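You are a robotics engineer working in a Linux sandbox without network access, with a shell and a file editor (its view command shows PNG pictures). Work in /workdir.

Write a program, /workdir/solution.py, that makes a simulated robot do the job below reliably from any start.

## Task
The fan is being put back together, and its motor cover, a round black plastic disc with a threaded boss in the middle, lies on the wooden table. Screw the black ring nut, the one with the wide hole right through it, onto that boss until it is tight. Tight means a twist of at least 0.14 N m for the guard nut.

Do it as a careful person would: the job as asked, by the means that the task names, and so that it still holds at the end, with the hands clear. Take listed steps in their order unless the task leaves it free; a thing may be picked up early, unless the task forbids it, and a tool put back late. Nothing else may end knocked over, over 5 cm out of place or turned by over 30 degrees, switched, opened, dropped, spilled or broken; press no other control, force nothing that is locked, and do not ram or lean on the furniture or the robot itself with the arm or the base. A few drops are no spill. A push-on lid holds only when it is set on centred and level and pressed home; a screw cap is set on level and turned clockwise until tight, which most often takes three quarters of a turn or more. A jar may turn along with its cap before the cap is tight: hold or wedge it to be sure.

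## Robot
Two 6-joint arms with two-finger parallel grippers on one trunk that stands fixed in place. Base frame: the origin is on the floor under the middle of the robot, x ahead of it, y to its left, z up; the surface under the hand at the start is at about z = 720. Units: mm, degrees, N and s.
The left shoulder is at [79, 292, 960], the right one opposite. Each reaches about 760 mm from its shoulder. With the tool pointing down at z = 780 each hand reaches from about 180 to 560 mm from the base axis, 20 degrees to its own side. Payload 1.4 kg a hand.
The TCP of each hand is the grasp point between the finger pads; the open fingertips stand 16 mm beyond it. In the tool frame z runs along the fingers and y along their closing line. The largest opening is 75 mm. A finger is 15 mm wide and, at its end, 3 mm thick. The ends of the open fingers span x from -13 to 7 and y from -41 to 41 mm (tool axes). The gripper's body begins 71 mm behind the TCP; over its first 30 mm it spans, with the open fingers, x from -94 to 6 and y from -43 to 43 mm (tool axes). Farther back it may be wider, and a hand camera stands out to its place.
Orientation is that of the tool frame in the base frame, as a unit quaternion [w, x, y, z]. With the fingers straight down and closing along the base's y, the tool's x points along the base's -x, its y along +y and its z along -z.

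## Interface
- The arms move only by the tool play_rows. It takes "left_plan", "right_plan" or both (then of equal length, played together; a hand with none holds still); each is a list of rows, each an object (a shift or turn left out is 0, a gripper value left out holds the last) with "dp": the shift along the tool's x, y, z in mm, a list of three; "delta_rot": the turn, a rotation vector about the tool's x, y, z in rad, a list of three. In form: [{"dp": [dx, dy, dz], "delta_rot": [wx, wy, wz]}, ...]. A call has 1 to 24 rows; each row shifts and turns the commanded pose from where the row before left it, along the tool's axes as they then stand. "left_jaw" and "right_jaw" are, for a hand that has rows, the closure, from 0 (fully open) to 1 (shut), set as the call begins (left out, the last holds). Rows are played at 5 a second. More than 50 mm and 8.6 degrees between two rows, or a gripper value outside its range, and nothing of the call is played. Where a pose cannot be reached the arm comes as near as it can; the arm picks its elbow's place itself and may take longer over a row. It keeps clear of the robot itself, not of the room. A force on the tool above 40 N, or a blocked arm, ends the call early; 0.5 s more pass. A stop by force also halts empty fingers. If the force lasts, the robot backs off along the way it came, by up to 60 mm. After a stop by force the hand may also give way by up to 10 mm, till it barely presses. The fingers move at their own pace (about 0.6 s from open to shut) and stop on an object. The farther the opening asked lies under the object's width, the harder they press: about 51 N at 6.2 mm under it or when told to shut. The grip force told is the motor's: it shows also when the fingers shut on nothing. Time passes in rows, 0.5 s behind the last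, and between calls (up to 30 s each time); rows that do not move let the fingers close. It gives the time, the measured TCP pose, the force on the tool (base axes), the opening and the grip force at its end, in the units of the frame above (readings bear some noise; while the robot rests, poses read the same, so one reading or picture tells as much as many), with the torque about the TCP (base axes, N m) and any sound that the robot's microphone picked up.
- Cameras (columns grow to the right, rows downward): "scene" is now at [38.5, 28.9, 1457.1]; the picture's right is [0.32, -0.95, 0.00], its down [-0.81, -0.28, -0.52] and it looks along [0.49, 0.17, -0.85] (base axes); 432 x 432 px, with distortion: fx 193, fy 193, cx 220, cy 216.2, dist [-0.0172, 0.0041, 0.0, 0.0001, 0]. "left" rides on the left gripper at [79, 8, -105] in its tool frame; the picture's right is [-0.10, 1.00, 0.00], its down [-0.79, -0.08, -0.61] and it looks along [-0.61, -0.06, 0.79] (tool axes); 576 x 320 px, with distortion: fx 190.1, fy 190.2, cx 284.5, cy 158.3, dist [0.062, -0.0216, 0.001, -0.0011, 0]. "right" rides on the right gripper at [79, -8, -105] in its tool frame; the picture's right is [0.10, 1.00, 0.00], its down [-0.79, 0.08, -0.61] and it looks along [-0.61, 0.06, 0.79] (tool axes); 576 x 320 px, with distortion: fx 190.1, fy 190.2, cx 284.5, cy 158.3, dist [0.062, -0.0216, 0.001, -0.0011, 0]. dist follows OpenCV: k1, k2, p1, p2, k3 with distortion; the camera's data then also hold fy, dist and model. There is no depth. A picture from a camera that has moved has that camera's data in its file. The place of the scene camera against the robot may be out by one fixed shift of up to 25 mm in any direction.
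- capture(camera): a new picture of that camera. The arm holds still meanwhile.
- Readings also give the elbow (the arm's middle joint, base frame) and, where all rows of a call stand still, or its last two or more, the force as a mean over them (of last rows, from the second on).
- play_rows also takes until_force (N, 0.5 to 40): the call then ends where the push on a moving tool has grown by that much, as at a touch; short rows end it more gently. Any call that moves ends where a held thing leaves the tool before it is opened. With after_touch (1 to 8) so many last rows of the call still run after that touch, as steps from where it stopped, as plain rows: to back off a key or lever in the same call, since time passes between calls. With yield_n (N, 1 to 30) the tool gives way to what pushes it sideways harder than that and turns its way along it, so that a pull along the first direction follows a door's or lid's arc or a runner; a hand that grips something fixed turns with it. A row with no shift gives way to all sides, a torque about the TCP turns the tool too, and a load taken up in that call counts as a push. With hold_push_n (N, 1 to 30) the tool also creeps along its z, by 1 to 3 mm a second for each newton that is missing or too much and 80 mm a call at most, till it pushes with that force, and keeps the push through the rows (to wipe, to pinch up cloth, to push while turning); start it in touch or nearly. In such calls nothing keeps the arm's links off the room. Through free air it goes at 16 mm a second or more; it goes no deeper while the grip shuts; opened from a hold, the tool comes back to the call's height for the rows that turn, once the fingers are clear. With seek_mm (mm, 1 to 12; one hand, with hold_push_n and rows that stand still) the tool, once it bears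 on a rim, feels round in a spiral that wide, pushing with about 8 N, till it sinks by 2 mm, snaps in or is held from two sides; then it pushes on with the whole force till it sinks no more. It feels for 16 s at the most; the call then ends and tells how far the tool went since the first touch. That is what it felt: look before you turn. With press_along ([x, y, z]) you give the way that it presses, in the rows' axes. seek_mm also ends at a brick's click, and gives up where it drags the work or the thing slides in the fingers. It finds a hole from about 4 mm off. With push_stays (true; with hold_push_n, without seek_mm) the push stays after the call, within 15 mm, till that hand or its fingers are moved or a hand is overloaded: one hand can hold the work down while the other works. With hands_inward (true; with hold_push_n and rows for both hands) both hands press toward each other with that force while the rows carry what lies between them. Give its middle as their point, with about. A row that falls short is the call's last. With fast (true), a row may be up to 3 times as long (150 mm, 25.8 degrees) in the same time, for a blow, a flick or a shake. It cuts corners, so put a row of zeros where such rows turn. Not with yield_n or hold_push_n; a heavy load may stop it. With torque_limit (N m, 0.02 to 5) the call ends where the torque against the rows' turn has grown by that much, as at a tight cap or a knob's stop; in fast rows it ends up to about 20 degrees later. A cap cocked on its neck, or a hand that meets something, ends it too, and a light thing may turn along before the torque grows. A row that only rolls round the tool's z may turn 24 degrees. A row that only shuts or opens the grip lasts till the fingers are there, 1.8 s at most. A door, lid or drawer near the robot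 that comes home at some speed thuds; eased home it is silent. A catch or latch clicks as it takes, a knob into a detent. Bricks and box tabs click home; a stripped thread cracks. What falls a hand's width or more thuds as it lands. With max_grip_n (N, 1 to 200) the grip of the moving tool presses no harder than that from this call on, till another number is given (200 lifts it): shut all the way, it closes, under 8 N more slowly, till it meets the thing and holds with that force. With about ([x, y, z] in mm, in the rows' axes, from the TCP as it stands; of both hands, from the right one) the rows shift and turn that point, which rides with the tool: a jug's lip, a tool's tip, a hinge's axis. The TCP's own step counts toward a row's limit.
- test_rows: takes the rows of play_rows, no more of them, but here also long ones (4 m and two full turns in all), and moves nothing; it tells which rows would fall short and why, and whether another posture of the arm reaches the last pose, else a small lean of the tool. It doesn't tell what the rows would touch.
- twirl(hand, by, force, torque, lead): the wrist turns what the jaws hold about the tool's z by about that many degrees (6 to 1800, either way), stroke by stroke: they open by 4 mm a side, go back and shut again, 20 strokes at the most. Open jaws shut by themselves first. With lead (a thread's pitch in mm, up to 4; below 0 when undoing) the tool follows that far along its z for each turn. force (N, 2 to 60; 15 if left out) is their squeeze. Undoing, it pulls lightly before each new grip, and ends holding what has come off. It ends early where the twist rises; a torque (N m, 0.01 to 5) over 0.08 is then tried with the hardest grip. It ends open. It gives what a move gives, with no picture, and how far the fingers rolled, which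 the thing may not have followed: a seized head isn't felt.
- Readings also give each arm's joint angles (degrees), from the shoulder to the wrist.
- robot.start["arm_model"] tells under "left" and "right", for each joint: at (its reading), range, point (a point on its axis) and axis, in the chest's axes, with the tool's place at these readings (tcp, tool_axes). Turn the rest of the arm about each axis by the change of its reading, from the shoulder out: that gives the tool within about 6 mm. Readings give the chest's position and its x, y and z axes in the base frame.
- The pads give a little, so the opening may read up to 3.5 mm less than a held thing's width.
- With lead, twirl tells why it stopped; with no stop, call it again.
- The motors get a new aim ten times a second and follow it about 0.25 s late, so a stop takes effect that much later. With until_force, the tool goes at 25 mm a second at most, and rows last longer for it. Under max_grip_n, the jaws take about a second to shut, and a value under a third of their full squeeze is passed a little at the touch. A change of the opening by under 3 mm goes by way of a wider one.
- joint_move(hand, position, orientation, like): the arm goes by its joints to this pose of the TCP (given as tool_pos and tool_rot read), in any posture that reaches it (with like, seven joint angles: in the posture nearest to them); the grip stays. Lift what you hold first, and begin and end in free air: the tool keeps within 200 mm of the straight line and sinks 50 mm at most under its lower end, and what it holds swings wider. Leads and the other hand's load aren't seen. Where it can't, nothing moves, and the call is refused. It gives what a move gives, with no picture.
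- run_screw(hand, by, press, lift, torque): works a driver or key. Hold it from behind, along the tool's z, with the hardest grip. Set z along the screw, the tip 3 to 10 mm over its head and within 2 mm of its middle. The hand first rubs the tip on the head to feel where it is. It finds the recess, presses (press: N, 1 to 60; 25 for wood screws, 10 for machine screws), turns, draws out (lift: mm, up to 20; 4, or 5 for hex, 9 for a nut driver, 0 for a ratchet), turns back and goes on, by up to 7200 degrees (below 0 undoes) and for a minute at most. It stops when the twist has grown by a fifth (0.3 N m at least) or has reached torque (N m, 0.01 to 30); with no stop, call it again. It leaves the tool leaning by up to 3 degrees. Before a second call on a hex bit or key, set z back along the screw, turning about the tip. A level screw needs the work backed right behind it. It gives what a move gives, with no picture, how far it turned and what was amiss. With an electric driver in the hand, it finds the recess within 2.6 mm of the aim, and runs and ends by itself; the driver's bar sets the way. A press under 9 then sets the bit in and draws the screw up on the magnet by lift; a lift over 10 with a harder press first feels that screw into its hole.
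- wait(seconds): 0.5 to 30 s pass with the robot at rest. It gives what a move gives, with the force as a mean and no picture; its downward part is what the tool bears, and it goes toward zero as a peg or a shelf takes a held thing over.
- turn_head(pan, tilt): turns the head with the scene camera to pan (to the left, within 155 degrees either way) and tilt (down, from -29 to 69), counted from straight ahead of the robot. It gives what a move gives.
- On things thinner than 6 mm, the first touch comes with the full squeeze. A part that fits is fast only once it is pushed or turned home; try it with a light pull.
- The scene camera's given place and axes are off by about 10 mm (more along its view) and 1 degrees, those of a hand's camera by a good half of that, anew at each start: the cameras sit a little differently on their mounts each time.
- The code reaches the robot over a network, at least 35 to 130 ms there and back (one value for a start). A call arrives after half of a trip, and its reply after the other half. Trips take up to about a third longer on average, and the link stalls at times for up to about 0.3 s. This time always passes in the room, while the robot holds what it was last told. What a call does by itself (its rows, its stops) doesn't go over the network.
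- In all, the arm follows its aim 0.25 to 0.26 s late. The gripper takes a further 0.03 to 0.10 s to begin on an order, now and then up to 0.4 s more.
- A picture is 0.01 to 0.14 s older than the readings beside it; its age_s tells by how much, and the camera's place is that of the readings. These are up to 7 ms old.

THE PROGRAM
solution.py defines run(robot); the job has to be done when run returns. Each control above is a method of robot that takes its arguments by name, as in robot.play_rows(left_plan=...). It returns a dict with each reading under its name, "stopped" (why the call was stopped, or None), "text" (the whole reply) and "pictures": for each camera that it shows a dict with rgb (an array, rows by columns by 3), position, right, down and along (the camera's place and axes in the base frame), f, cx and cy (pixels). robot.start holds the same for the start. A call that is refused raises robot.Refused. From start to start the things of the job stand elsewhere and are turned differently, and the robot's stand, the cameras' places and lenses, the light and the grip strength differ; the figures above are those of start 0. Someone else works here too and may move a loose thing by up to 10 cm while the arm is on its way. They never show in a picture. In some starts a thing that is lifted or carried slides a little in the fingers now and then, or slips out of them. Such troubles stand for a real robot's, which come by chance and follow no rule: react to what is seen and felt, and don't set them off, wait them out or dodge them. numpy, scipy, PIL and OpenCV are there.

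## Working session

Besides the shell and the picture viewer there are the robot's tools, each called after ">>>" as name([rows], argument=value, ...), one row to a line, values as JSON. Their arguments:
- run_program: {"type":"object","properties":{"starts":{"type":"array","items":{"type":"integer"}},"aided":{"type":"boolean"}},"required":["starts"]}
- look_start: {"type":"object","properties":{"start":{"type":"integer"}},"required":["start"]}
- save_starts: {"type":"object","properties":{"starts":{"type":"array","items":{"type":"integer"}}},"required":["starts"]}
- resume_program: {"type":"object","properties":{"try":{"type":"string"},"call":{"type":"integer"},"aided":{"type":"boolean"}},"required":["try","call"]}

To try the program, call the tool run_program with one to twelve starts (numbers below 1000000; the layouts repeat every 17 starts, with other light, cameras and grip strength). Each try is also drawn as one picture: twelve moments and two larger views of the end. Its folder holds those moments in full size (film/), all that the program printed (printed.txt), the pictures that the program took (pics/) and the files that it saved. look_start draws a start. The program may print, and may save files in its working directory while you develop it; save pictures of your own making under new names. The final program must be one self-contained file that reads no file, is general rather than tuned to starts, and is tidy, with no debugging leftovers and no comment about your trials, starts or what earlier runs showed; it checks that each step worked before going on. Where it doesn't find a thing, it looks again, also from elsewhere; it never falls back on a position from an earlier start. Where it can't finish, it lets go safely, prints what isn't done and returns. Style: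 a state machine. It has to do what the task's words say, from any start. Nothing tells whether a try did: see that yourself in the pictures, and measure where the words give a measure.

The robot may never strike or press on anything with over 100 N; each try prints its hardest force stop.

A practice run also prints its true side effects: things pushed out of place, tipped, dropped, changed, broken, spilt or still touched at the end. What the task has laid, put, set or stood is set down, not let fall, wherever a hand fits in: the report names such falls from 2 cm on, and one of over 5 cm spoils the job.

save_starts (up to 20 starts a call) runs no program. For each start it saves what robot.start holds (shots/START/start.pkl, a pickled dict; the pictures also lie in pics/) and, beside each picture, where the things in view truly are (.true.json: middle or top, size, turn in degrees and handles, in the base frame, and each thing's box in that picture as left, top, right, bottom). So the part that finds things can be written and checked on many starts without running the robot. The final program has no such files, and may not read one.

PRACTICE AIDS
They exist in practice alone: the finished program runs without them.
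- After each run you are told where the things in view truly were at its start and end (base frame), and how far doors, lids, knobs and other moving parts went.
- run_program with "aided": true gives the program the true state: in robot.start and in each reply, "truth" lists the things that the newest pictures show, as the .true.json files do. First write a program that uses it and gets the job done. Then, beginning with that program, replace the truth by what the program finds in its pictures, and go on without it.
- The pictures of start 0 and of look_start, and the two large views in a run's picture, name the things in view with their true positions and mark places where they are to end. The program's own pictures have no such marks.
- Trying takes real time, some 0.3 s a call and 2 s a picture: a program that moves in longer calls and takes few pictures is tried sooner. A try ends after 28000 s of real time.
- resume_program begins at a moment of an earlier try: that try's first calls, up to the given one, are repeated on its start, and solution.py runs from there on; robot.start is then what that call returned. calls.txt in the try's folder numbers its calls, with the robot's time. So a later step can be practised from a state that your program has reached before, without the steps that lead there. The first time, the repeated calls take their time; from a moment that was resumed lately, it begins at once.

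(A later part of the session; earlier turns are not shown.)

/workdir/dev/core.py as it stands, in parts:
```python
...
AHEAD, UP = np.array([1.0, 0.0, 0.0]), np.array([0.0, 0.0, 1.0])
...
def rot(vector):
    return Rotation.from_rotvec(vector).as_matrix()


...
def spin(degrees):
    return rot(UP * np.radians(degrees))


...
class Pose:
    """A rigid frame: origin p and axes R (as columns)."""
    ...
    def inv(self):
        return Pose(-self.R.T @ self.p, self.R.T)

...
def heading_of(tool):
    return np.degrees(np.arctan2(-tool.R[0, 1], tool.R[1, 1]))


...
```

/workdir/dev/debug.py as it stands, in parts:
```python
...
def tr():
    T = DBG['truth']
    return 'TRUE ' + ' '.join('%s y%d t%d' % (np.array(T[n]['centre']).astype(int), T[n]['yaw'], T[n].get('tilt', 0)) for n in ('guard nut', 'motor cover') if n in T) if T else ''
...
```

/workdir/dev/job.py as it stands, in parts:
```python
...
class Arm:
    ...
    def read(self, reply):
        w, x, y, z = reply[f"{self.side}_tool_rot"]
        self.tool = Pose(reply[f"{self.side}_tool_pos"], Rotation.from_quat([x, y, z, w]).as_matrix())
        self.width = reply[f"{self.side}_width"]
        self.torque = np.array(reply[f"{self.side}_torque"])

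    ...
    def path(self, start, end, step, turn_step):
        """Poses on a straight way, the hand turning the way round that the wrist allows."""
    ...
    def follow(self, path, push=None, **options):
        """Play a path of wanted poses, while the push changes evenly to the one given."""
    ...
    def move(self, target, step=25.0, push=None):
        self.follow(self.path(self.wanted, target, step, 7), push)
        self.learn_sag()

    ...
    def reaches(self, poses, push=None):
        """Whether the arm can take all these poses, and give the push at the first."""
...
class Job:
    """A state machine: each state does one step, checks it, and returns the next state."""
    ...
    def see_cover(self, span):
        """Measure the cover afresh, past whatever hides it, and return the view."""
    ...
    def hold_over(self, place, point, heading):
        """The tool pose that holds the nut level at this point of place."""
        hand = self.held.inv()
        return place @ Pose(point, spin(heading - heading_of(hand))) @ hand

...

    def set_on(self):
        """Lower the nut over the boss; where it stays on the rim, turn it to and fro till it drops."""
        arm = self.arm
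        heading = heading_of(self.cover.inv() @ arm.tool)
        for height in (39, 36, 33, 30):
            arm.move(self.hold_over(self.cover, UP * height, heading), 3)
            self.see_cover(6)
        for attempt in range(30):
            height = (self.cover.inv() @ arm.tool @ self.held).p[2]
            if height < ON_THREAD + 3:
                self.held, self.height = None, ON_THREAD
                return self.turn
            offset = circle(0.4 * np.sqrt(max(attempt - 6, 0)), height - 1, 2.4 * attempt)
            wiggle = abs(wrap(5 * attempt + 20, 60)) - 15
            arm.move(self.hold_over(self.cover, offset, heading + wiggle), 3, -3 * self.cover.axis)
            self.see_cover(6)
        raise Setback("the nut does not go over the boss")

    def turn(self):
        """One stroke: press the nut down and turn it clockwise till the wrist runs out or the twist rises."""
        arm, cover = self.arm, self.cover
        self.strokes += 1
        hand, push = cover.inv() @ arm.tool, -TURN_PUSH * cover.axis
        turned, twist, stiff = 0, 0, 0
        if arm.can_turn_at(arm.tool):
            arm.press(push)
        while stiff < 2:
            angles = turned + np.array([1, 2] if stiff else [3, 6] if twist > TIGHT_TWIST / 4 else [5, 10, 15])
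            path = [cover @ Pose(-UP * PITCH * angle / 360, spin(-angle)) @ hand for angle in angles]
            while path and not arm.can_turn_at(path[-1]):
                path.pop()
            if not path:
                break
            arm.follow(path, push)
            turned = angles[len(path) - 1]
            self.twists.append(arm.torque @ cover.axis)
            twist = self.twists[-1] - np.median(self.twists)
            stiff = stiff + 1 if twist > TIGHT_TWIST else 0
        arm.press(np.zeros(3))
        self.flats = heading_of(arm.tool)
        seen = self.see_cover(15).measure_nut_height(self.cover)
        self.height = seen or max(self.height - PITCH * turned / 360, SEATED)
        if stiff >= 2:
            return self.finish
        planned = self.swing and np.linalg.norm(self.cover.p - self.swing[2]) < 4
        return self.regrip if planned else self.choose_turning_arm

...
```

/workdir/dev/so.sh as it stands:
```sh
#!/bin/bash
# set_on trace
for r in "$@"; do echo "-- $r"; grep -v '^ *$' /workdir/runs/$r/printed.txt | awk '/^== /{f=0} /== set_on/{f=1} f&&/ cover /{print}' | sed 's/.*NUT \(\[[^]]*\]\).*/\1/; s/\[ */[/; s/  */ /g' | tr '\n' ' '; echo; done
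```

```bash
cd /workdir; dev/so.sh 015_start10 015_start12 015_start3 015_start11 015_start14 015_start18 013_start4 013_start5 013_start6 013_start7 013_start8 013_start9 013_start1
```

```text
-- 015_start10
[0. 0.8 39.5] [-1.2 -1.1 35.2] [0.7 1.4 35. ] [0.9 1.4 32.4] [-0.5 1.4 32.5] [-1.7 0.5 32.3] [-2.4 -0.9 32.2] [-1.3 0.2 32.2] [0.7 -0. 32.2] [1.7 -1.2 32.2] [2.1 -2.6 32.2] [1.5 -3.4 32.2] [0.1 -3.2 32.2] [1.1 -1.9 32.3] [1.7 0.3 32.2] [0.5 1.7 32.3] [-0.9 2.2 32.3] [-2.8 2.3 32.3] [-3.6 1.4 32.3] [-2.2 2.2 32.3] [-0. 2.5 32.3] [1.9 2. 32.3] [3.4 1. 32.4] [4.8 -0.2 32.3] [4.9 -1.7 32.5] [5. 0.1 32.4] [4.9 2.1 32.4] [3.5 4. 32.6] [1.7 4.9 32.3] [-0.2 5.4 32.6] [-2.3 5.2 32.4] [-0.7 4.7 32.4] [0.8 3.3 32.4] [1.5 1.7 32.2] 
-- 015_start12
[0.2 1.8 41.9] [0.8 0.5 36.3] [2.4 1.3 35.5] [1.6 0. 32.2] [0.1 0. 32.2] [-1.1 -0.9 32.2] [-0.7 -2.2 32.2] [-0.6 -0.4 32.2] [1.2 0. 32.1] [3. -0. 32.2] [3.9 -0.8 32.2] [4.6 -2.1 32.2] [4.4 -3.5 32.2] [3.8 -1.3 32.2] [2.6 0.8 32.2] [0.8 2.5 32.2] [-1.1 2.8 32.3] [-2.3 1.9 32.1] [-3.3 0.6 32.4] [-2.4 2.1 32.4] [-0.8 3.3 32.2] [0.9 3.2 32.3] [2.4 2.3 32.2] [3.5 1.3 32.1] [4. -0.2 32.3] [2.9 0.9 32. ] [1.2 1.6 32.1] [-0.7 2. 32.1] [-1.6 0.8 31.9] [-1.8 -0.5 32.1] [-1.1 -1.8 32.3] [-1.4 -0.3 31.9] [-0.5 0.9 32. ] [1. 1. 32.] 
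-- 015_start3
[0.1 0. 39.4] [0.9 -0.5 36.3] [0.4 0.8 35.5] [-0.7 -0.8 31.5] [0.7 -0.8 31.5] [2.5 -0.3 31.4] [3.1 1.3 31.5] [2.6 0.2 31.3] [1.6 -0.2 31.3] [-0.1 0.6 31.2] [-1.1 2. 31.3] [-1. 3.2 31.4] [0.1 4.4 31.3] [-0.8 3.9 31.2] [-2.3 3. 31.4] [-2.3 1.2 31.6] [-1.1 0.1 31.4] [0.4 -0.6 31.5] [1.9 -0.3 31.4] [1.3 -0.9 31.2] [0. -0.2 31.3] [-1. 0.7 31.3] [-0.4 1.8 31.1] [1. 1.7 30.8] [-1.9 -0.5 20.4] Setback in set_on: the cover is not where it was expected 
-- 015_start11
[0.3 -0.5 40.8] [1.6 1.8 37.1] [-1.1 -1.4 32.8] [-1.2 -1.4 32.5] [-0.4 -1.1 29.4] [-0.1 -0.6 22. ] 
-- 015_start14
[0.2 -0.7 39. ] [0.1 -0.8 35.8] [0.7 -0.4 33.2] [0.3 -0.2 32.1] [2. -0.6 32.2] [2.2 0.6 32.2] [2.1 1.6 32.1] [1.9 -0.1 32.2] [0.8 -1.8 32.2] [-0.4 -2. 32.2] [-0.8 -1. 32.1] [-0.8 -0.3 32.1] [-0.6 0.4 32. ] [0.6 -0.6 32.2] [1.6 0.1 32.2] [1.4 0.9 32.1] [0.6 1.1 31.9] [-0.1 0.6 23.6] 
-- 015_start18
[-1. 1.7 40.4] [-1.3 -1.3 35.5] [-1.1 -2.3 32.7] [-1. -2.2 32.8] [0.4 -2.2 32.8] [1.7 -1.2 32.7] [0.8 0.3 32.6] [2. -0. 32.6] [1.1 -0.9 32.6] [-0.4 -0.2 29.6] [-0.3 -0.2 25.1] [0. -0.4 22.3] 
-- 013_start4
[-1. -1.2 38.7] [-0.2 -0. 35.7] [1.3 1.3 34.2] [0.3 0.8 32.3] [0.3 0.8 32.2] [-0.7 -0.1 32. ] [-0.4 -0.3 23.2] 
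-- 013_start5
[-0.2 -1. 39.5] [1.4 0.6 36.7] [-0.1 -0.3 33.5] [-0.6 -0.6 28.2] [-0.7 -0.3 27.1] [-0.3 -0.2 22.1] 
-- 013_start6
[-0.4 0.2 39.4] [0.3 -0.2 37.5] [-1.6 0.7 32.4] [-0.9 1. 27.4] [-0.5 0.6 25.7] [-1. 0.5 22.2] 
-- 013_start7
[0.3 -0.3 39.7] [-0.3 1.2 38. ] [-1.6 -0.4 33.1] [-1.4 -0.9 32.4] [-1.2 -0.9 32.3] [1.6 -1.9 32.3] [0.1 -1.1 24.4] 
-- 013_start8
[1.8 0.4 41.2] [0.4 0.2 37.9] [0.8 1. 34.6] [0. 0.7 32.2] [0.1 0.8 32.2] [-1.4 4.1 32.2] [0.5 -0.3 32. ] [-0.3 -0.7 23.5] 
-- 013_start9
[-0.6 -0.1 39.1] [0.5 0.7 36. ] [-1.1 0.4 32. ] [-1. 0.5 32. ] [-0.5 0.8 31.8] [0.1 0.1 28.8] [0.3 0. 21.5] 
-- 013_start1
[-1.7 -0.3 38.3] [0.3 -0.8 35.2] [-0.3 -0.9 34. ] [-0.5 -1.2 32.1] [-0.4 -1.1 32.1] [1.8 1. 32. ] [1.7 -2.8 32.1] [-0.6 0.3 31.9] [-1.2 -0.7 32. ] [-1.4 3.1 32. ] [2.6 -0.8 32.2] [-1.4 2.5 32. ] [2.5 -0.6 32.1] [-0.7 0.4 31.8] [0.1 0.1 21.7] 
```

```bash
cd /workdir; grep -v '^ *$' runs/015_start10/printed.txt | awk '/== carry/{f=1} f' | cut -c1-200 | head -90
```

```text
== carry right 26.2 cpu 1
   free right 20 [ 39.1 169.1]
   #82 mv r 31.1 [377.   54.2 769.9] hd 104 e [ 0.3 -0.5 -2.5] [-0.1  0.3  0.2] F [3.6, 2.4, -1.7] Tz -0.02 w 59.1
   #83 cover [296.4 107.  717.1] [-0.6  0.8] h-0 s0.98 v0.50 NUT [ 80.8 -52.4  42. ] [-0.5  0.1] h104 TRUE [377  51 767] y44 t0 [298 102 736] y-17 t0
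   #84 mv r 32.5 [352.2  73.6 771. ] hd 104 e [2.8 1.4 2.3] [ 0.2 -0.7 -0. ] F [2.5, 3.2, -1.5] Tz 0.02 w 59.1
   #85 cover [297.7 106.5 719. ] [-0.5  0.9] h-0 s0.98 v0.56 NUT [ 54.5 -32.9  42. ] [-0.9 -0.2] h104 TRUE [352  70 767] y44 t0 [298 102 736] y-17 t0
   #86 mv r 34.4 [296.9 106.2 769.1] hd 104 e [-0.9  0.1 -0.5] [ 0.1 -0.1 -0. ] F [0.1, -1.1, -1.2] Tz 0.08 w 59.1
   #87 cover [298.6 106.9 723.6] [-1.4  0.3] h-0 s1.00 v0.71 NUT [-1.7  0.1 36.6] [0.7 0.6] h104 TRUE [297 103 764] y44 t1 [298 102 736] y-17 t0
== set_on right 34.4 cpu 1
   #88 mv r 35.4 [298.3 107.2 772.5] hd 104 e [0.3 1.3 1.3] [-0.1  0.1  0. ] F [2.4, 4.1, -1.8] Tz 0.01 w 59.1
   #89 cover [298.6 106.8 724. ] [-1.4  0.3] h-0 s1.00 v0.71 NUT [ 0.   0.8 39.5] [0.  0.3] h104 TRUE [298 103 767] y44 t0 [298 102 736] y-17 t0
   #90 mv r 36.6 [297.4 105.1 767.5] hd 104 e [-0.6 -0.7 -1. ] [-0.1  0.2 -0.1] F [0.9, 2.7, 0.0] Tz 0.0 w 59.1
   #91 cover [299.2 106.8 723.6] [-1.3  0.3] h-0 s1.00 v0.74 NUT [-1.2 -1.1 35.2] [-0.1  0.2] h104 TRUE [297 101 763] y44 t0 [298 102 736] y-17 t0
   #92 mv r 37.8 [300.7 106.6 767.3] hd 104 e [1.8 0.8 2.1] [ 0.  -0.1 -0.2] F [-0.1, 0.3, 0.1] Tz -0.02 w 59.1
   #93 cover [300.4 106.1 723.5] [-1.3  0.2] h0 s1.00 v0.74 NUT [ 0.7  1.4 35. ] [-0.3  0.1] h104 TRUE [299 104 763] y44 t0 [298 102 736] y-17 t0
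   #94 mv r 39.1 [300.3 106.7 764.7] hd 104 e [0.2 1.6 2.5] [ 0.5 -0.   0.2] F [1.0, 2.4, 2.6] Tz -0.04 w 59.1
   #95 cover [299.9 106.  723.1] [-1.2  0.3] h-0 s0.99 v0.78 NUT [ 0.9  1.4 32.4] [-0.2 -0.5] h104 TRUE [299 104 760] y44 t1 [298 102 736] y-16 t0
   #96 mv r 40.1 [299.1 106.3 764.2] hd 109 e [-0.6  1.2  1. ] [ 0.5  0.2 -0.1] F [-2.7, -1.7, 3.9] Tz -0.08 w 59.1
   #97 cover [299.9 105.5 722.5] [-1.3  0.4] h-0 s1.00 v0.77 NUT [-0.5  1.4 32.5] [ 0.1 -0.5] h109 TRUE [298 104 760] y49 t1 [298 102 736] y-16 t0
   #98 mv r 41.1 [298.2 105.6 763.8] hd 114 e [-1.6  0.9  1.3] [ 0.   0.3 -0.1] F [-1.3, -2.6, 4.4] Tz -0.08 w 59.1
   #99 cover [300.1 105.1 722.6] [-1.3  0.5] h-0 s1.00 v0.75 NUT [-1.7  0.5 32.3] [ 0.2 -0. ] h114 TRUE [296 103 760] y54 t0 [298 102 736] y-16 t0
   #100 mv r 42.2 [297.8 103.8 763.5] hd 119 e [-2.3 -0.6  1. ] [-0.1  0.1 -0. ] F [-4.2, -3.5, 4.8] Tz -0.04 w 59.1
   #101 cover [300.7 105.1 722.5] [-1.3  0.6] h-0 s0.99 v0.76 NUT [-2.4 -0.9 32.2] [-0.1  0.1] h119 TRUE [296 102 760] y59 t0 [298 102 736] y-16 t0
   #102 mv r 43.2 [299.1 104.8 764. ] hd 115 e [-1.4  0.4  1.7] [0. 0. 1.] F [1.3, 4.3, 4.8] Tz 0.05 w 59.1
   #103 cover [300.9 104.9 722.9] [-1.5  0.5] h-0 s1.00 v0.76 NUT [-1.3  0.2 32.2] [-0.  0.] h115 TRUE [297 103 760] y55 t0 [298 102 736] y-16 t0
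   #104 mv r 44.3 [300.9 104.9 764. ] hd 109 e [0.3 0.7 1.3] [ 0.1 -0.1 -0.3] F [1.4, 2.7, 4.8] Tz 0.05 w 59.1
   #105 cover [300.7 105.2 722.9] [-1.5  0.5] h-0 s1.00 v0.77 NUT [ 0.7 -0.  32.2] [-0.2  0.1] h109 TRUE [299 102 760] y49 t0 [298 102 736] y-16 t0
   #106 mv r 45.3 [301.2 103.8 763.9] hd 104 e [ 1.  -0.5  1.2] [0.  0.  0.2] F [0.9, 1.0, 5.4] Tz 0.1 w 59.1
   #107 cover [299.9 105.5 722.6] [-1.5  0.5] h-0 s1.00 v0.77 NUT [ 1.7 -1.2 32.2] [-0.1  0. ] h104 TRUE [300 101 760] y44 t0 [298 102 736] y-16 t0
   #108 mv r 46.4 [300.  103.4 763.7] hd 99 e [ 0.6 -1.1  1.4] [ 0.2  0.1 -0.1] F [1.7, 1.6, 5.9] Tz 0.09 w 59.1
   #109 cover [298.3 106.7 722.4] [-1.4  0.5] h-0 s1.00 v0.77 NUT [ 2.1 -2.6 32.2] [-0.1 -0.1] h99 TRUE [300 100 760] y39 t0 [298 102 736] y-16 t0
   #110 mv r 47.5 [299.  102.9 764.1] hd 94 e [ 1.5 -2.5  1.9] [-0.5 -0.1 -0. ] F [1.3, -0.4, 7.0] Tz 0.11 w 59.1
   #111 cover [298.2 106.9 722.7] [-1.4  0.5] h-0 s1.00 v0.76 NUT [ 1.5 -3.4 32.2] [-0.2  0.5] h94 TRUE [300  99 760] y34 t0 [298 102 736] y-16 t0
   #112 mv r 48.5 [297.3 103.4 764. ] hd 89 e [-0.6 -2.7  1.5] [-0.4  0.3 -0. ] F [0.3, -0.8, 5.9] Tz 0.09 w 59.1
   #113 cover [297.9 107.2 722.7] [-1.4  0.5] h-0 s1.00 v0.75 NUT [ 0.1 -3.2 32.2] [0.2 0.6] h89 TRUE [299  99 760] y29 t0 [298 102 736] y-17 t0
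   #114 mv r 49.6 [297.9 105.1 763.8] hd 93 e [ 1.1 -1.4  1.3] [-0.4 -0.3 -0.8] F [-3.6, -7.6, 8.5] Tz 0.0 w 59.1
   #115 cover [297.4 107.3 722.6] [-1.3  0.4] h-0 s1.00 v0.75 NUT [ 1.1 -1.9 32.3] [-0.5  0.7] h93 TRUE [300 101 760] y33 t1 [298 102 736] y-17 t0
   #116 mv r 50.6 [299.4 106.6 763.4] hd 99 e [1.9 1.  0.8] [-0.2 -0.2 -0.4] F [-2.6, -5.9, 10.0] Tz -0.05 w 59.1
   #117 cover [298.  106.9 722.3] [-1.2  0.3] h-0 s1.00 v0.75 NUT [ 1.7  0.3 32.2] [-0.4  0.3] h99 TRUE [300 103 760] y39 t0 [298 102 736] y-17 t0
   #118 mv r 51.7 [298.7 107.6 763.5] hd 104 e [0.7 0.8 1.4] [ 0.1 -0.1 -0.3] F [-2.0, -2.5, 10.7] Tz -0.06 w 59.1
   #119 cover [298.7 106.6 722.2] [-1.2  0.3] h-0 s1.00 v0.76 NUT [ 0.5  1.7 32.3] [-0.2  0. ] h104 TRUE [299 104 760] y44 t0 [298 102 736] y-17 t0
   #120 mv r 52.7 [297.3 108.  763.5] hd 109 e [-0.5  2.8  1.5] [ 0.4 -0.2 -0.4] F [-2.7, -3.8, 10.8] Tz -0.11 w 59.1
   #121 cover [298.6 106.3 722.1] [-1.3  0.4] h-0 s1.00 v0.76 NUT [-0.9  2.2 32.3] [-0.2 -0.4] h109 TRUE [297 105 760] y49 t1 [298 102 736] y-17 t0
   #122 mv r 53.8 [296.7 107.3 763.1] hd 115 e [-2.8  2.   1. ] [0.4 0.5 0.6] F [-6.1, -7.0, 11.7] Tz -0.05 w 59.1
   #123 cover [299.8 105.4 722. ] [-1.2  0.5] h-0 s1.00 v0.76 NUT [-2.8  2.3 32.3] [ 0.3 -0.4] h115 TRUE [295 105 760] y55 t1 [298 102 736] y-17 t0
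   #124 mv r 54.9 [296.6 106.3 763. ] hd 119 e [-2.6  0.6  1. ] [ 0.2  0.4 -0.1] F [-4.8, -3.7, 10.6] Tz -0.14 w 59.1
   #125 cover [300.1 105.4 721.9] [-1.3  0.6] h-0 s1.00 v0.76 NUT [-3.6  1.4 32.3] [ 0.3 -0.2] h119 TRUE [295 104 760] y59 t0 [298 102 736] y-16 t0
   #126 mv r 56.0 [298.4 106.6 763.5] hd 115 e [-1.4  3.1  1.7] [0.5 0.  1.1] F [0.8, 2.4, 9.6] Tz 0.01 w 59.1
   #127 cover [301.  104.9 722.1] [-1.5  0.5] h-0 s1.00 v0.76 NUT [-2.2  2.2 32.3] [ 0.  -0.4] h115 TRUE [296 105 760] y55 t1 [298 102 736] y-16 t0
   #128 mv r 57.0 [300.4 107.  763.7] hd 110 e [-1.3  2.1  1.6] [0.5 0.  0.5] F [0.5, 1.9, 9.8] Tz 0.08 w 59.1
   #129 cover [301.  104.9 722.3] [-1.5  0.5] h-0 s1.00 v0.76 NUT [-0.   2.5 32.3] [-0.1 -0.4] h109 TRUE [298 105 760] y50 t1 [298 102 736] y-16 t0
   #130 mv r 58.1 [302.  106.7 763.7] hd 104 e [2.8 2.5 1.6] [ 0.7 -0.2 -0. ] F [2.5, 4.1, 10.2] Tz 0.03 w 59.1
   #131 cover [300.3 105.1 722.3] [-1.5  0.5] h-0 s1.00 v0.77 NUT [ 1.9  2.  32.3] [-0.4 -0.6] h104 TRUE [300 104 760] y44 t1 [298 102 736] y-16 t0
   #132 mv r 59.1 [303.4 105.4 763.6] hd 99 e [2.5 2.1 1.2] [ 0.8 -0.3 -0.2] F [1.3, 2.7, 8.9] Tz 0.04 w 59.1
   #133 cover [300.4 104.8 722.1] [-1.4  0.6] h-0 s1.00 v0.77 NUT [ 3.4  1.  32.4] [-0.5 -0.8] h99 TRUE [302 103 760] y39 t1 [298 102 736] y-16 t0
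   #134 mv r 60.2 [301.9 105.7 763.4] hd 94 e [2.  0.4 1.4] [ 0.2 -0.4 -0.2] F [1.6, 0.9, 10.2] Tz 0.07 w 59.1
   #135 cover [297.9 106.3 722.1] [-1.4  0.6] h-0 s1.00 v0.77 NUT [ 4.8 -0.2 32.3] [-0.6 -0.2] h94 TRUE [303 102 760] y34 t1 [298 102 736] y-16 t0
   #136 mv r 61.5 [301.6 104.5 764. ] hd 89 e [5.3 0.2 1.9] [ 0.3 -0.9  0.2] F [2.5, 1.9, 10.8] Tz 0.13 w 59.1
   #137 cover [297.3 106.6 722.2] [-1.3  0.6] h-0 s1.00 v0.75 NUT [ 4.9 -1.7 32.5] [-1.2 -0.2] h89 TRUE [303 101 760] y29 t1 [298 102 736] y-17 t0
   #138 mv r 62.5 [301.7 106.2 763.3] hd 93 e [3.3 0.3 1. ] [-0.3 -0.4 -0.8] F [-1.6, -4.3, 12.6] Tz -0.07 w 59.1
   #139 cover [297.1 106.5 721.6] [-1.2  0.5] h-0 s1.00 v0.75 NUT [ 5.   0.1 32.4] [-0.7  0.5] h93 TRUE [303 103 760] y33 t1 [298 102 736] y-17 t0
   #140 mv r 63.6 [300.7 108.8 763.5] hd 98 e [5.  2.2 2. ] [ 0.5 -0.9 -0.7] F [0.6, -2.6, 13.9] Tz -0.07 w 59.1
   #141 cover [296.1 107.  721.9] [-1.2  0.4] h-0 s1.00 v0.76 NUT [ 4.9  2.1 32.4] [-1.  -0.3] h98 TRUE [303 105 760] y38 t1 [298 102 736] y-17 t0
   #142 mv r 64.6 [299.5 110.  763.4] hd 104 e [3.1 5.4 1.4] [ 1.1 -0.8  0.1] F [1.8, 0.4, 12.1] Tz -0.09 w 59.1
   #143 cover [296.6 106.8 721.7] [-1.1  0.5] h-0 s1.00 v0.77 NUT [ 3.5  4.  32.6] [-1. -1.] h104 TRUE [302 106 760] y44 t1 [298 102 736] y-17 t0
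   #144 mv r 65.9 [298.2 110.8 763.1] hd 109 e [0.8 3.3 1.1] [ 0.8 -0.2  0.1] F [1.9, 2.1, 12.1] Tz -0.1 w 59.1
   #145 cover [296.5 106.3 721.8] [-1.1  0.4] h-0 s1.00 v0.76 NUT [ 1.7  4.9 32.3] [-0.3 -0.6] h109 TRUE [300 107 760] y49 t1 [298 102 736] y-17 t0
   #146 mv r 67.1 [296.4 110.5 763.1] hd 114 e [1.5 5.3 1.4] [ 1.4 -0.3  0.3] F [1.1, 2.8, 12.4] Tz -0.08 w 59.1
   #147 cover [297.  105.4 721.6] [-1.1  0.6] h-0 s1.00 v0.77 NUT [-0.2  5.4 32.6] [-0.5 -1.5] h114 TRUE [298 108 760] y54 t2 [298 102 736] y-16 t0
   #148 mv r 68.4 [296.3 108.6 762.6] hd 120 e [-2.4  4.5  0.8] [0.8 0.2 0.4] F [-2.9, -1.7, 12.2] Tz -0.1 w 59.1
   #149 cover [298.8 103.5 721.5] [-1.1  0.9] h-0 s0.99 v0.77 NUT [-2.3  5.2 32.4] [ 0. -1.] h119 TRUE [296 108 760] y59 t1 [298 102 736] y-16 t0
   #150 mv r 69.5 [296.9 108.6 763. ] hd 115 e [-1.3  3.8  1.5] [ 1.  -0.3  0.9] F [1.6, 2.3, 10.1] Tz 0.07 w 59.1
   #151 cover [297.7 104.1 721.7] [-1.3  0.9] h-0 s1.00 v0.77 NUT [-0.7  4.7 32.4] [-0.3 -1. ] h115 TRUE [297 107 760] y55 t1 [298 102 736] y-16 t0
   #152 mv r 70.7 [298.5 106.5 762.9] hd 109 e [1.5 4.6 1.2] [ 0.9 -0.5  0.3] F [1.9, 4.1, 10.3] Tz 0.08 w 59.1
   #153 cover [297.9 103.4 721.6] [-1.2  1. ] h-0 s1.00 v0.78 NUT [ 0.8  3.3 32.4] [-0.7 -0.9] h109 TRUE [299 106 760] y49 t1 [298 102 736] y-16 t0
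   #154 mv r 71.8 [299.9 104.7 762.7] hd 104 e [0.6 0.9 1.1] [ 0.3 -0.3  0.3] F [-0.5, -0.8, 10.5] Tz 0.05 w 59.1
   #155 cover [298.9 103.4 721.5] [-1.2  0.9] h-0 s1.00 v0.77 NUT [ 1.5  1.7 32.2] [-0.3 -0.1] h104 TRUE [300 104 760] y44 t0 [298 102 736] y-17 t0
Setback in set_on: the nut does not go over the boss
== recover right 71.8 cpu 2
   #156 mv r 73.2 [291.2  85.7 756.1] hd 104 e [ -8.6 -18.1 -15.8] [-4.3  1.9 -0.3] F [-1.7, -1.7, 2.1] Tz 0.02 w 59.1
== put_down right 73.2 cpu 2
   #158 mv r 76.9 [549.1 -69.5 752. ] hd 40 e [-12.6  -4.5 -13.6] [-1.2  3.4 -0.2] F [8.5, 5.4, 3.5] Tz 0.05 w 59.1
   #161 mv r 78.0 [547.4 -66.  752.6] hd 40 e [ -2.2  -9.  -13.1] [-1.1  0.7 -1. ] F [11.8, 5.7, -1.9] Tz -0.1 w 59.1
   #164 mv r 79.1 [531.1 -50.9 755.8] hd 43 e [-5.8 -1.9 -9.9] [-1.3  1.1 -0.2] F [6.7, 4.7, -2.5] Tz -0.01 w 59.1
   #167 mv r 80.2 [525.1 -43.4 766.7] hd 44 e [ 0.7 -2.6  0.8] [-0.6  0.  -0.3] F [5.0, 3.7, -0.6] Tz -0.04 w 59.1
   #170 mv r 81.3 [510.8 -32.7 765.2] hd 46 e [-0.9  0.  -0.7] [-0.  -0.   0.4] F [3.4, 1.4, -2.8] Tz -0.04 w 59.1
   #173 mv r 82.4 [498.8 -24.7 765.8] hd 47 e [-0.4 -0.1 -0.2] [0.  0.2 0.2] F [2.1, 1.6, -0.7] Tz 0.02 w 59.1
   #176 mv r 83.5 [486.6 -16.  767.1] hd 49 e [0.1 0.6 1. ] [ 0.2 -0.   0.1] F [4.8, 2.8, -2.0] Tz 0.0 w 59.1
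   #179 mv r 84.6 [473.2  -7.8 766.5] hd 50 e [-0.7  0.8  0.3] [0.1 0.2 0.1] F [4.9, 3.3, -2.2] Tz -0.02 w 59.1
   #182 mv r 85.7 [460.5  -0.1 765.8] hd 51 e [-0.8  0.4 -0.4] [ 0.1  0.1 -0.2] F [0.9, 0.4, -2.1] Tz 0.02 w 59.1
```

```bash
cd /workdir; grep -l seek_mm runs/*/calls.txt dev/*.py; grep -h -i -B1 -A3 seek runs/00*/printed.txt | cut -c1-250 | head -40; ls runs
```

```text
002_start0
003_start0
004_start0
005_start0
006_start0
007_start0
007_start3
007_start5
007_start7
008_start0
009_start0
011_start1
012_start0
013_start1
013_start13
013_start2
013_start3
013_start4
013_start5
013_start6
013_start7
013_start8
013_start9
014_start1
015_start10
015_start11
015_start12
015_start13
015_start14
015_start15
015_start16
015_start17
015_start18
015_start19
015_start2
015_start3
```

```bash
cd /workdir; grep -v '^ *$' runs/013_start4/printed.txt | cut -c1-190 | head -100
```

```text
== survey right 0.0 cpu 0
   #1 mv r 1.1 [ 302.5 -299.9  950. ] hd -0 e [2.7 0.1 0. ] [-0.1  0.1 -0.2] F [3.0, 0.6, 1.0] Tz -0.07 w 74.8
   #2 mv l 2.4 [301.4 300.8 949.9] hd 0 e [ 1.6  0.7 -0.1] [ 0.6 -0.2  0.1] F [4.5, -0.5, 1.8] Tz 0.04 w 75.1
   spot [306. -30. 720.]
   spot [558. -87. 720.]
== inspect_parts right 3.6 cpu 1
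   #6 mv r 5.4 [307.8 -27.8 829.3] hd 48 e [1.6 2.1 4.3] [ 0.6 -0.7  0.2] F [-3.3, -4.0, 0.5] Tz 0.02 w 74.8
   mount [ 4.9  6.7 -8.2] [-0.4  0.5  0.7] 1.00
   #7 cover [306.  -15.1 718.4] [0.4 0.9] h0 s1.00 v1.00 GRIP [  0.5 -14.  109.9] TRUE [566 -71 728] y-45 t0 [305 -11 736] y63 t0
   #9 mv r 7.3 [557.7 -87.2 829.4] hd 23 e [-0.3 -0.2  4.4] [ 0.1 -0.3  0.1] F [-12.1, -4.7, -0.3] Tz -0.04 w 74.8
   #10 nut [565.  -72.  717.8] [-0.2  0.8] h18 s0.84 v1.00 grip [-12.5 -13.3 111.1] lean 20.4 roll 0.8 TRUE [566 -71 728] y-45 t0 [305 -11 736] y63 t0
== pick right 7.3 cpu 1
   free right 20 [ 39.2 159.2]
   #35 mv r 11.7 [564.5 -71.  770.7] hd 18 e [-0.3  0.2  0.9] [0.  0.3 0.1] F [-9.8, -6.1, 1.2] Tz 0.03 w 74.8
   #36 nut [565.6 -71.  718.3] [0.2 1.2] h17 s0.89 v1.00 grip [-1.5 -1.  51.9] lean 20.3 roll 0.4 TRUE [566 -71 728] y-45 t0 [305 -11 736] y63 t0
   #37 mv r 13.0 [566.4 -70.  750.3] hd 17 e [ 0.7  0.3 -0.1] [ 0.1 -0.4  0.1] F [-5.1, -3.6, 2.0] Tz 0.04 w 74.8
   #38 nut [565.4 -70.4 718.7] [0.3 1.2] h17 s0.91 v1.00 grip [ 0.7 -0.5 31.5] lean 20.5 roll -0.1 TRUE [566 -71 728] y-45 t0 [305 -11 736] y63 t0
   #39 mv r 14.4 [564.9 -69.8 740.2] hd 17 e [-0.7  0.3  1.6] [-0.1 -0.  -0.2] F [-0.4, -1.2, 2.1] Tz 0.0 w 74.8
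   #40 nut [565.2 -70.2 718.3] [0.4 1.2] h18 s0.93 v1.00 grip [-0.6  0.  21.4] lean 20.1 roll -0.0 TRUE [566 -71 728] y-45 t0 [305 -11 736] y63 t0
   #41 mv r 15.9 [564.1 -69.9 728.5] hd 18 e [-1.1  0.1  1.2] [-0.   0.3  0.1] F [-0.7, -1.3, 3.0] Tz -0.01 w 74.8
   #42 nut [565.5 -70.4 718.4] [0.5 1. ] h17 s0.86 v1.00 grip [-1.5  0.9  9.7] lean 19.8 roll -0.1 TRUE [566 -71 728] y-45 t0 [305 -11 736] y63 t0
   #43 mv r 17.9 [564.7 -69.2 728.6] hd 18 e [-0.5  0.7  1.3] [ 0.1 -0.   0.3] F [-2.5, -0.4, 3.0] Tz 0.02 w 58.7
   #44 mv r 19.3 [564.9 -68.8 747.4] hd 18 e [-0.3  1.1 -6.9] [0.1 0.1 0.4] F [9.2, 4.3, -2.8] Tz 0.03 w 58.7
   #45 nut [565.7 -69.1 737.2] [0.3 0.7] h18 s0.96 v0.86 grip [-0.8 -0.   9.8] lean 19.7 roll -0.3 TRUE [565 -69 746] y-45 t0 [305 -11 736] y63 t0
== carry right 19.3 cpu 1
   free right 20 [ 39.2 159.2]
   #69 mv r 25.2 [395.2 -36.3 765.2] hd 99 e [ 0.8 -2.4  0.2] [-0.2  0.3 -0.6] F [3.9, 1.8, -1.3] Tz -0.01 w 58.7
   #70 cover [304.9 -13.4 719.1] [ 0.3 -0.1] h-0 s1.00 v0.59 NUT [ 89.8 -22.1  36.7] [0.3 1.2] h98 TRUE [394 -37 764] y35 t2 [305 -11 736] y63 t0
   #71 mv r 26.5 [367.5 -27.5 770.8] hd 99 e [ 0.5 -0.1  0.2] [-0.1 -0.3  0.1] F [4.0, 2.1, -1.5] Tz 0.02 w 58.7
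   #72 cover [305.3 -11.9 718.9] [ 0.4 -0.1] h-0 s1.00 v0.62 NUT [ 62.  -14.4  42.2] [-0.3  0.1] h99 TRUE [367 -28 769] y36 t0 [305 -11 736] y63 t0
   #73 mv r 28.5 [305.5 -12.9 770.8] hd 99 e [-0.3 -0.1  0.1] [-0.  -0.1  0.2] F [2.9, 1.9, -1.6] Tz 0.04 w 58.7
   #74 cover [306.1  -9.9 719.3] [-0.  -0.1] h-0 s1.00 v0.71 NUT [-0.9 -1.8 41.4] [0.3 0. ] h99 TRUE [304 -13 769] y36 t0 [305 -11 736] y63 t0
== set_on right 28.5 cpu 1
   #75 mv r 29.8 [305.  -12.4 767.5] hd 99 e [-1.2 -1.5 -0.6] [-0.4  0.2 -0.3] F [-1.0, -1.9, 1.6] Tz 0.04 w 58.7
   #76 cover [306.  -10.3 719. ] [ 0.  -0.1] h-0 s1.00 v0.72 NUT [-1.  -1.2 38.7] [0.1 0.3] h99 TRUE [304 -12 766] y36 t1 [305 -11 736] y63 t0
   #77 mv r 31.1 [306.4 -11.5 764.8] hd 99 e [ 0.2 -0.4 -0. ] [-0.1 -0.1 -0.4] F [-0.5, -1.1, 2.5] Tz -0.03 w 58.7
   #78 cover [306.2 -10.5 719.1] [ 0.1 -0.1] h-0 s1.00 v0.72 NUT [-0.2 -0.  35.7] [-0.1  0. ] h99 TRUE [305 -11 763] y36 t0 [305 -11 736] y63 t0
   #79 mv r 32.3 [308.3 -10.6 763.1] hd 99 e [1.8 0.7 1.1] [ 0.2 -0.5 -0.1] F [-0.2, -0.1, 2.5] Tz -0.04 w 58.7
   #80 cover [306.9 -11.  718.8] [ 0.  -0.2] h-0 s1.00 v0.72 NUT [ 1.3  1.3 34.2] [-0.4 -0.1] h99 TRUE [307 -10 762] y36 t1 [305 -11 736] y63 t0
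   #81 mv r 33.6 [307.5 -11.6 761.1] hd 100 e [0.5 0.3 2.4] [0.2 0.2 0.2] F [-1.8, -1.0, 3.4] Tz -0.01 w 58.7
   #82 cover [307.4 -11.2 718.9] [ 0.1 -0.2] h-0 s1.00 v0.71 NUT [ 0.3  0.8 32.3] [ 0.2 -0.3] h99 TRUE [306 -10 760] y36 t0 [305 -11 736] y63 t0
   #83 mv r 34.8 [307.3 -11.4 760.8] hd 100 e [-0.3  0.7  5. ] [0.3 0.2 0.4] F [-0.5, -1.4, 6.8] Tz -0.02 w 58.7
   #84 cover [307.2 -11.1 718.7] [ 0.1 -0.1] h-0 s1.00 v0.71 NUT [ 0.3  0.8 32.2] [ 0.2 -0.3] h99 TRUE [306 -10 760] y36 t0 [305 -11 736] y63 t0
   #85 mv r 36.1 [306.8 -12.  760.7] hd 109 e [-0.9  0.   1. ] [-0.7  0.4 -0.7] F [-4.2, -3.3, 8.0] Tz -0.07 w 58.7
   #86 cover [307.  -11.1 718.5] [ 0.2 -0.2] h-0 s1.00 v0.71 NUT [-0.7 -0.1 32. ] [0.4 0.6] h108 TRUE [305 -11 760] y45 t1 [305 -11 736] y63 t0
   #87 mv r 37.7 [305.1 -13.5 752.2] hd 90 e [-1.9 -1.6 -7.1] [ 0.1 -0.   0.7] F [1.6, 0.1, 0.0] Tz 0.0 w 58.7
   #88 cover [305.8 -12.4 719.2] [0.  0.1] h-0 s1.00 v0.76 NUT [-0.4 -0.3 23.2] [ 0.2 -0.5] h90 TRUE [305 -13 751] y27 t0 [305 -13 736] y63 t0
== turn right 37.7 cpu 2
   #90 mv r 39.5 [304.9 -17.6 748.9] hd 90 e [-0.6 -4.  -3.2] [-0.8  0.4 -0.3] F [-2.8, -2.1, 25.7] Tz 0.0 w 58.7
   #92 mv r 41.0 [303.6 -16.9 748.9] hd 75 e [-1.5 -3.5 -3.1] [-0.6  0.2  0.3] F [0.2, -1.1, 21.2] Tz 0.07 w 58.7
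   #94 mv r 42.6 [302.7 -16.9 749.1] hd 60 e [-2.2 -3.6 -2.9] [-0.5  0.1  0.2] F [0.1, -0.3, 21.0] Tz 0.11 w 58.7
   #96 mv r 44.1 [302.  -17.3 748.9] hd 45 e [-2.7 -4.3 -3. ] [-0.5  0.1  0.2] F [-0.7, -2.1, 20.8] Tz 0.08 w 58.7
   #98 cover [302.3 -17.1 717.3] [0.5 1.3] h0 s1.00 v0.77 GRIP [-0.7 -0.9 31.3] TRUE [304 -14 749] y-18 t0 [304 -14 736] y63 t0
   height 20.75 TRUE [304 -14 749] y-18 t0 [304 -14 736] y63 t0
== choose_turning_arm right 44.1 cpu 2
   free right 14 [ 29.4 159.4]
   #122 mv r 48.4 [303.7 -15.5 750.7] hd 45 e [1.7 1.7 2. ] [ 0.4 -0.6  0.1] F [0.8, 0.5, 1.1] Tz -0.05 w 58.7
   #123 mv r 50.3 [303.7 -15.3 750.8] hd 45 e [1.7 1.9 2.1] [ 0.5 -0.8 -0. ] F [1.5, -0.2, 0.8] Tz 0.05 w 74.8
   #124 mv r 51.7 [304.5 -15.2 778.2] hd 45 e [ 2.3  1.5 -0.5] [ 0.  -0.4  0. ] F [-0.1, 0.3, -1.8] Tz 0.02 w 74.8
== regrip right 51.7 cpu 2
   #125 mv r 54.5 [301.4 -14.6 776.5] hd 105 e [-1.4  1.2  0.5] [0.  0.2 0.1] F [-2.2, -3.7, 0.2] Tz -0.03 w 74.8
   #126 cover [304.3 -12.9 719.3] [ 0.3 -0.1] h-0 s1.00 v0.75 GRIP [-3.1 -1.3 57.1] TRUE [304 -14 749] y-18 t0 [304 -14 736] y63 t0
   #127 mv r 55.9 [305.2 -13.5 767.5] hd 105 e [ 0.5 -0.6  0.5] [ 0.3 -0.2 -0.1] F [-1.0, 0.5, 0.5] Tz 0.01 w 74.8
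   #128 mv r 57.1 [304.8 -13.3 757.1] hd 105 e [ 0.2 -0.4 -0.9] [ 0.3 -0.2 -0.1] F [0.2, -1.0, 1.5] Tz 0.01 w 74.8
   #129 cover [305.6 -14.  719.3] [ 0.3 -0.2] h-0 s1.00 v0.65 GRIP [-1.   1.  37.7] TRUE [304 -14 749] y-18 t0 [304 -14 736] y63 t0
   #130 mv r 58.5 [305.1 -15.3 748.6] hd 106 e [-0.6 -1.2 -0.5] [-0.1  0.4  0.3] F [-1.0, -1.1, 2.4] Tz -0.03 w 74.8
   #131 mv r 60.3 [305.3 -15.3 747.7] hd 105 e [-0.4 -1.2 -1.4] [-0.3  0.4  0.1] F [-0.9, -1.2, 2.1] Tz 0.02 w 59.0
   #132 cover [304.7 -14.2 719.1] [ 0.4 -0.3] h-0 s1.00 v0.67 GRIP [ 0.4 -0.9 28.1] TRUE [303 -14 749] y-18 t0 [303 -14 736] y63 t0
== turn right 60.3 cpu 2
   #134 mv r 62.1 [303.7 -16.9 745.6] hd 105 e [-1.5 -1.5 -1.6] [-0.6  0.3  0.1] F [-2.6, -1.6, 24.9] Tz -0.02 w 59.0
   #136 mv r 63.6 [303.8 -17.4 745.9] hd 90 e [-1.3 -2.  -1.2] [-0.5  0.  -0.1] F [-1.1, -0.1, 20.7] Tz 0.11 w 59.0
   #138 mv r 65.2 [303.5 -17.8 745.7] hd 76 e [-1.3 -2.3 -1.3] [-0.8  0.1  0.2] F [-1.0, 0.8, 20.7] Tz 0.06 w 59.0
   #140 mv r 66.7 [303.1 -18.3 745.4] hd 60 e [-1.5 -2.9 -1.4] [-0.9  0.1 -0.1] F [-1.0, -1.2, 19.4] Tz 0.07 w 59.0
   #142 mv r 68.2 [302.4 -18.4 745.6] hd 45 e [-2.  -3.  -1.1] [-1.1 -0.   0.1] F [-0.5, 0.2, 19.8] Tz 0.06 w 59.0
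   #144 mv r 69.8 [302.1 -18.3 745.4] hd 31 e [-2.  -3.2 -1.2] [-1.1  0.1  0.6] F [-0.6, 1.0, 19.7] Tz 0.09 w 59.0
   #146 cover [302.5 -18.4 717.8] [0.7 1.1] h0 s1.00 v0.67 GRIP [-0.7 -0.6 27.4] TRUE [303 -14 749] y-93 t0 [303 -14 736] y63 t0
   height 20.25 TRUE [303 -14 749] y-93 t0 [303 -14 736] y63 t0
== regrip right 69.8 cpu 2
   #147 mv r 71.6 [302.  -16.6 747.4] hd 31 e [-0.2  1.9  2.2] [-0.1 -0.3  0.1] F [1.6, 1.6, -0.1] Tz 0.03 w 59.0
   #148 mv r 73.5 [302.3 -16.6 747.2] hd 31 e [0.1 1.9 2. ] [-0.1 -0.2  0.1] F [0.3, -0.2, 1.4] Tz -0.01 w 75.0
   #149 mv r 75.1 [303.4 -16.9 774.8] hd 31 e [ 0.8  1.2 -0.4] [-0.3 -0.2  0.1] F [0.6, -0.3, -1.9] Tz -0.02 w 75.0
   #150 mv r 79.5 [302.4 -17.8 776.5] hd 151 e [-0.8 -0.4  0.5] [-0.3 -0.1 -0.3] F [-2.5, -2.4, 1.3] Tz 0.0 w 75.0
   #151 cover [301.5 -13.  719.3] [ 0.8 -0.5] h-0 s1.00 v0.74 GRIP [ 0.2 -3.8 57. ] TRUE [303 -15 749] y-93 t0 [303 -15 736] y63 t0
   #152 mv r 81.0 [301.3 -13.7 765.6] hd 151 e [-0.8 -0.2 -1. ] [0.3 0.2 0.2] F [-1.1, 0.1, 1.7] Tz 0.01 w 75.0
   #153 mv r 82.3 [301.5 -12.5 759.2] hd 151 e [-0.5  0.9  1.6] [0.3 0.1 0.3] F [0.5, 0.0, 1.5] Tz 0.02 w 75.0
   #154 cover [302.9 -12.8 719.5] [ 0.7 -0.5] h-0 s1.00 v0.66 GRIP [-1.7  1.2 39.5] TRUE [303 -15 749] y-93 t0 [303 -15 736] y63 t0
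   #155 mv r 83.6 [303.9 -13.2 748.9] hd 151 e [ 0.6 -0.1  0.2] [ 0.3 -0.1 -0.1] F [-0.8, 0.1, 0.9] Tz 0.03 w 75.0
   #156 mv r 85.4 [303.9 -13.9 748.4] hd 151 e [ 0.6 -0.8 -0.3] [ 0.1  0.1 -0. ] F [-1.5, -0.5, 2.9] Tz -0.02 w 59.1
   #157 cover [303.5 -13.3 719.4] [ 0.9 -0.5] h-0 s1.00 v0.67 GRIP [-0.1  0.2 28.8] TRUE [303 -14 749] y-93 t0 [303 -15 736] y63 t0
== turn right 85.4 cpu 2
   #159 mv r 87.3 [302.4 -14.8 746.5] hd 151 e [-1.3 -1.3 -1.7] [-0.3  0.1 -0.1] F [-1.0, -1.7, 22.8] Tz 0.03 w 59.1
   #161 mv r 88.8 [302.9 -14.7 746.6] hd 136 e [-0.9 -1.3 -1.5] [-0.3  0.1 -0.2] F [0.9, -0.1, 19.7] Tz 0.13 w 59.1
   #163 mv r 90.3 [303.2 -15.2 746.7] hd 121 e [-0.7 -1.7 -1.3] [-0.5 -0.2 -0. ] F [-0.8, 0.3, 19.8] Tz 0.07 w 59.1
   #165 mv r 91.9 [303.2 -15.5 746.6] hd 106 e [-0.8 -2.  -1.3] [-0.7 -0.2 -0.2] F [0.5, 0.3, 18.7] Tz 0.06 w 59.1
   #167 mv r 93.4 [303.  -15.7 746.4] hd 91 e [-1.  -2.2 -1.4] [-0.8 -0.2  0.3] F [-0.2, -0.1, 21.4] Tz 0.1 w 59.1
   #169 mv r 94.9 [302.9 -16.5 746. ] hd 76 e [-1.2 -2.9 -1.7] [-1.  -0.2 -0. ] F [0.1, 0.1, 19.6] Tz 0.07 w 59.1
   #171 mv r 96.5 [302.7 -16.6 746.1] hd 61 e [-1.4 -2.9 -1.5] [-1.2 -0.3  0. ] F [-0.2, -0.3, 19.9] Tz 0.05 w 59.1
   #173 mv r 98.1 [302.2 -17.1 746.1] hd 46 e [-1.9 -3.3 -1.4] [-1.1 -0.3  0.3] F [0.2, -0.6, 21.7] Tz 0.06 w 59.1
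   #175 mv r 99.6 [302.1 -17.6 745.8] hd 31 e [-2.  -3.8 -1.5] [-1.3 -0.1  0.2] F [-1.6, -2.6, 21.7] Tz 0.07 w 59.1
   #177 cover [301.8 -18.1 717.6] [0.7 1. ] h0 s1.00 v0.67 GRIP [ 0.3 -0.1 27.8] TRUE [303 -14 748] y147 t0 [303 -14 736] y63 t0
```

```bash
cd /workdir/dev; cp job.py job_v1.py; python3 - <<'E'
s=open('job.py').read()
a=s.index('    def set_on(self):'); b=s.index('    def turn(self):')
s=s[:a]+'''    def set_on(self):
        """Tip the nut, lower its low side past the boss, draw that against the boss and level it till it drops."""
        arm = self.arm
        heading = heading_of(self.cover.inv() @ arm.tool)

        def tipped(low_side, height, offset, tilt):
            low = spin(heading + low_side) @ AHEAD
            place = Pose(UP * height + low * offset, rot(np.cross(UP, low) * np.radians(tilt)))
            return self.hold_over(self.cover @ place, np.zeros(3), heading)

        def glide(target, push):
            arm.follow(arm.path(arm.wanted, target, 1.5, 1.5), push)
            self.see_cover(10)

        for low_side in (0, 90, 180, 270):
            if not arm.reaches([tipped(low_side, height, 4, 8) for height in (42, 20)]):
                continue
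            print('== hook', low_side)
            for height in (40, 37):
                arm.move(tipped(low_side, height, 4, 8), 3)
                self.see_cover(10)
            push = -3 * self.cover.axis
            glide(tipped(low_side, 31, 4, 8), push)
            glide(tipped(low_side, 29, -4, 8), push)
            glide(tipped(low_side, 26, -2, 0), push)
            glide(tipped(low_side, 21, 0, 0), push)
            print('RESULT', low_side, (self.cover.inv() @ arm.tool @ self.held).p, tr())
            arm.follow(arm.path(arm.wanted, tipped(low_side, 44, 0, 0), 3, 3), np.zeros(3))
            self.see_cover(15)
            arm.move(tipped(low_side, 42, 0, 0), 3)
            self.see_cover(15)
        return None

'''+s[b:]
open('job_x.py','w').write(s)
E
cat core.py job_x.py debug.py > ../solution.py; cat >> ../solution.py <<'E'
Job.recover = lambda s: None
E
```

```text
(no output)
```

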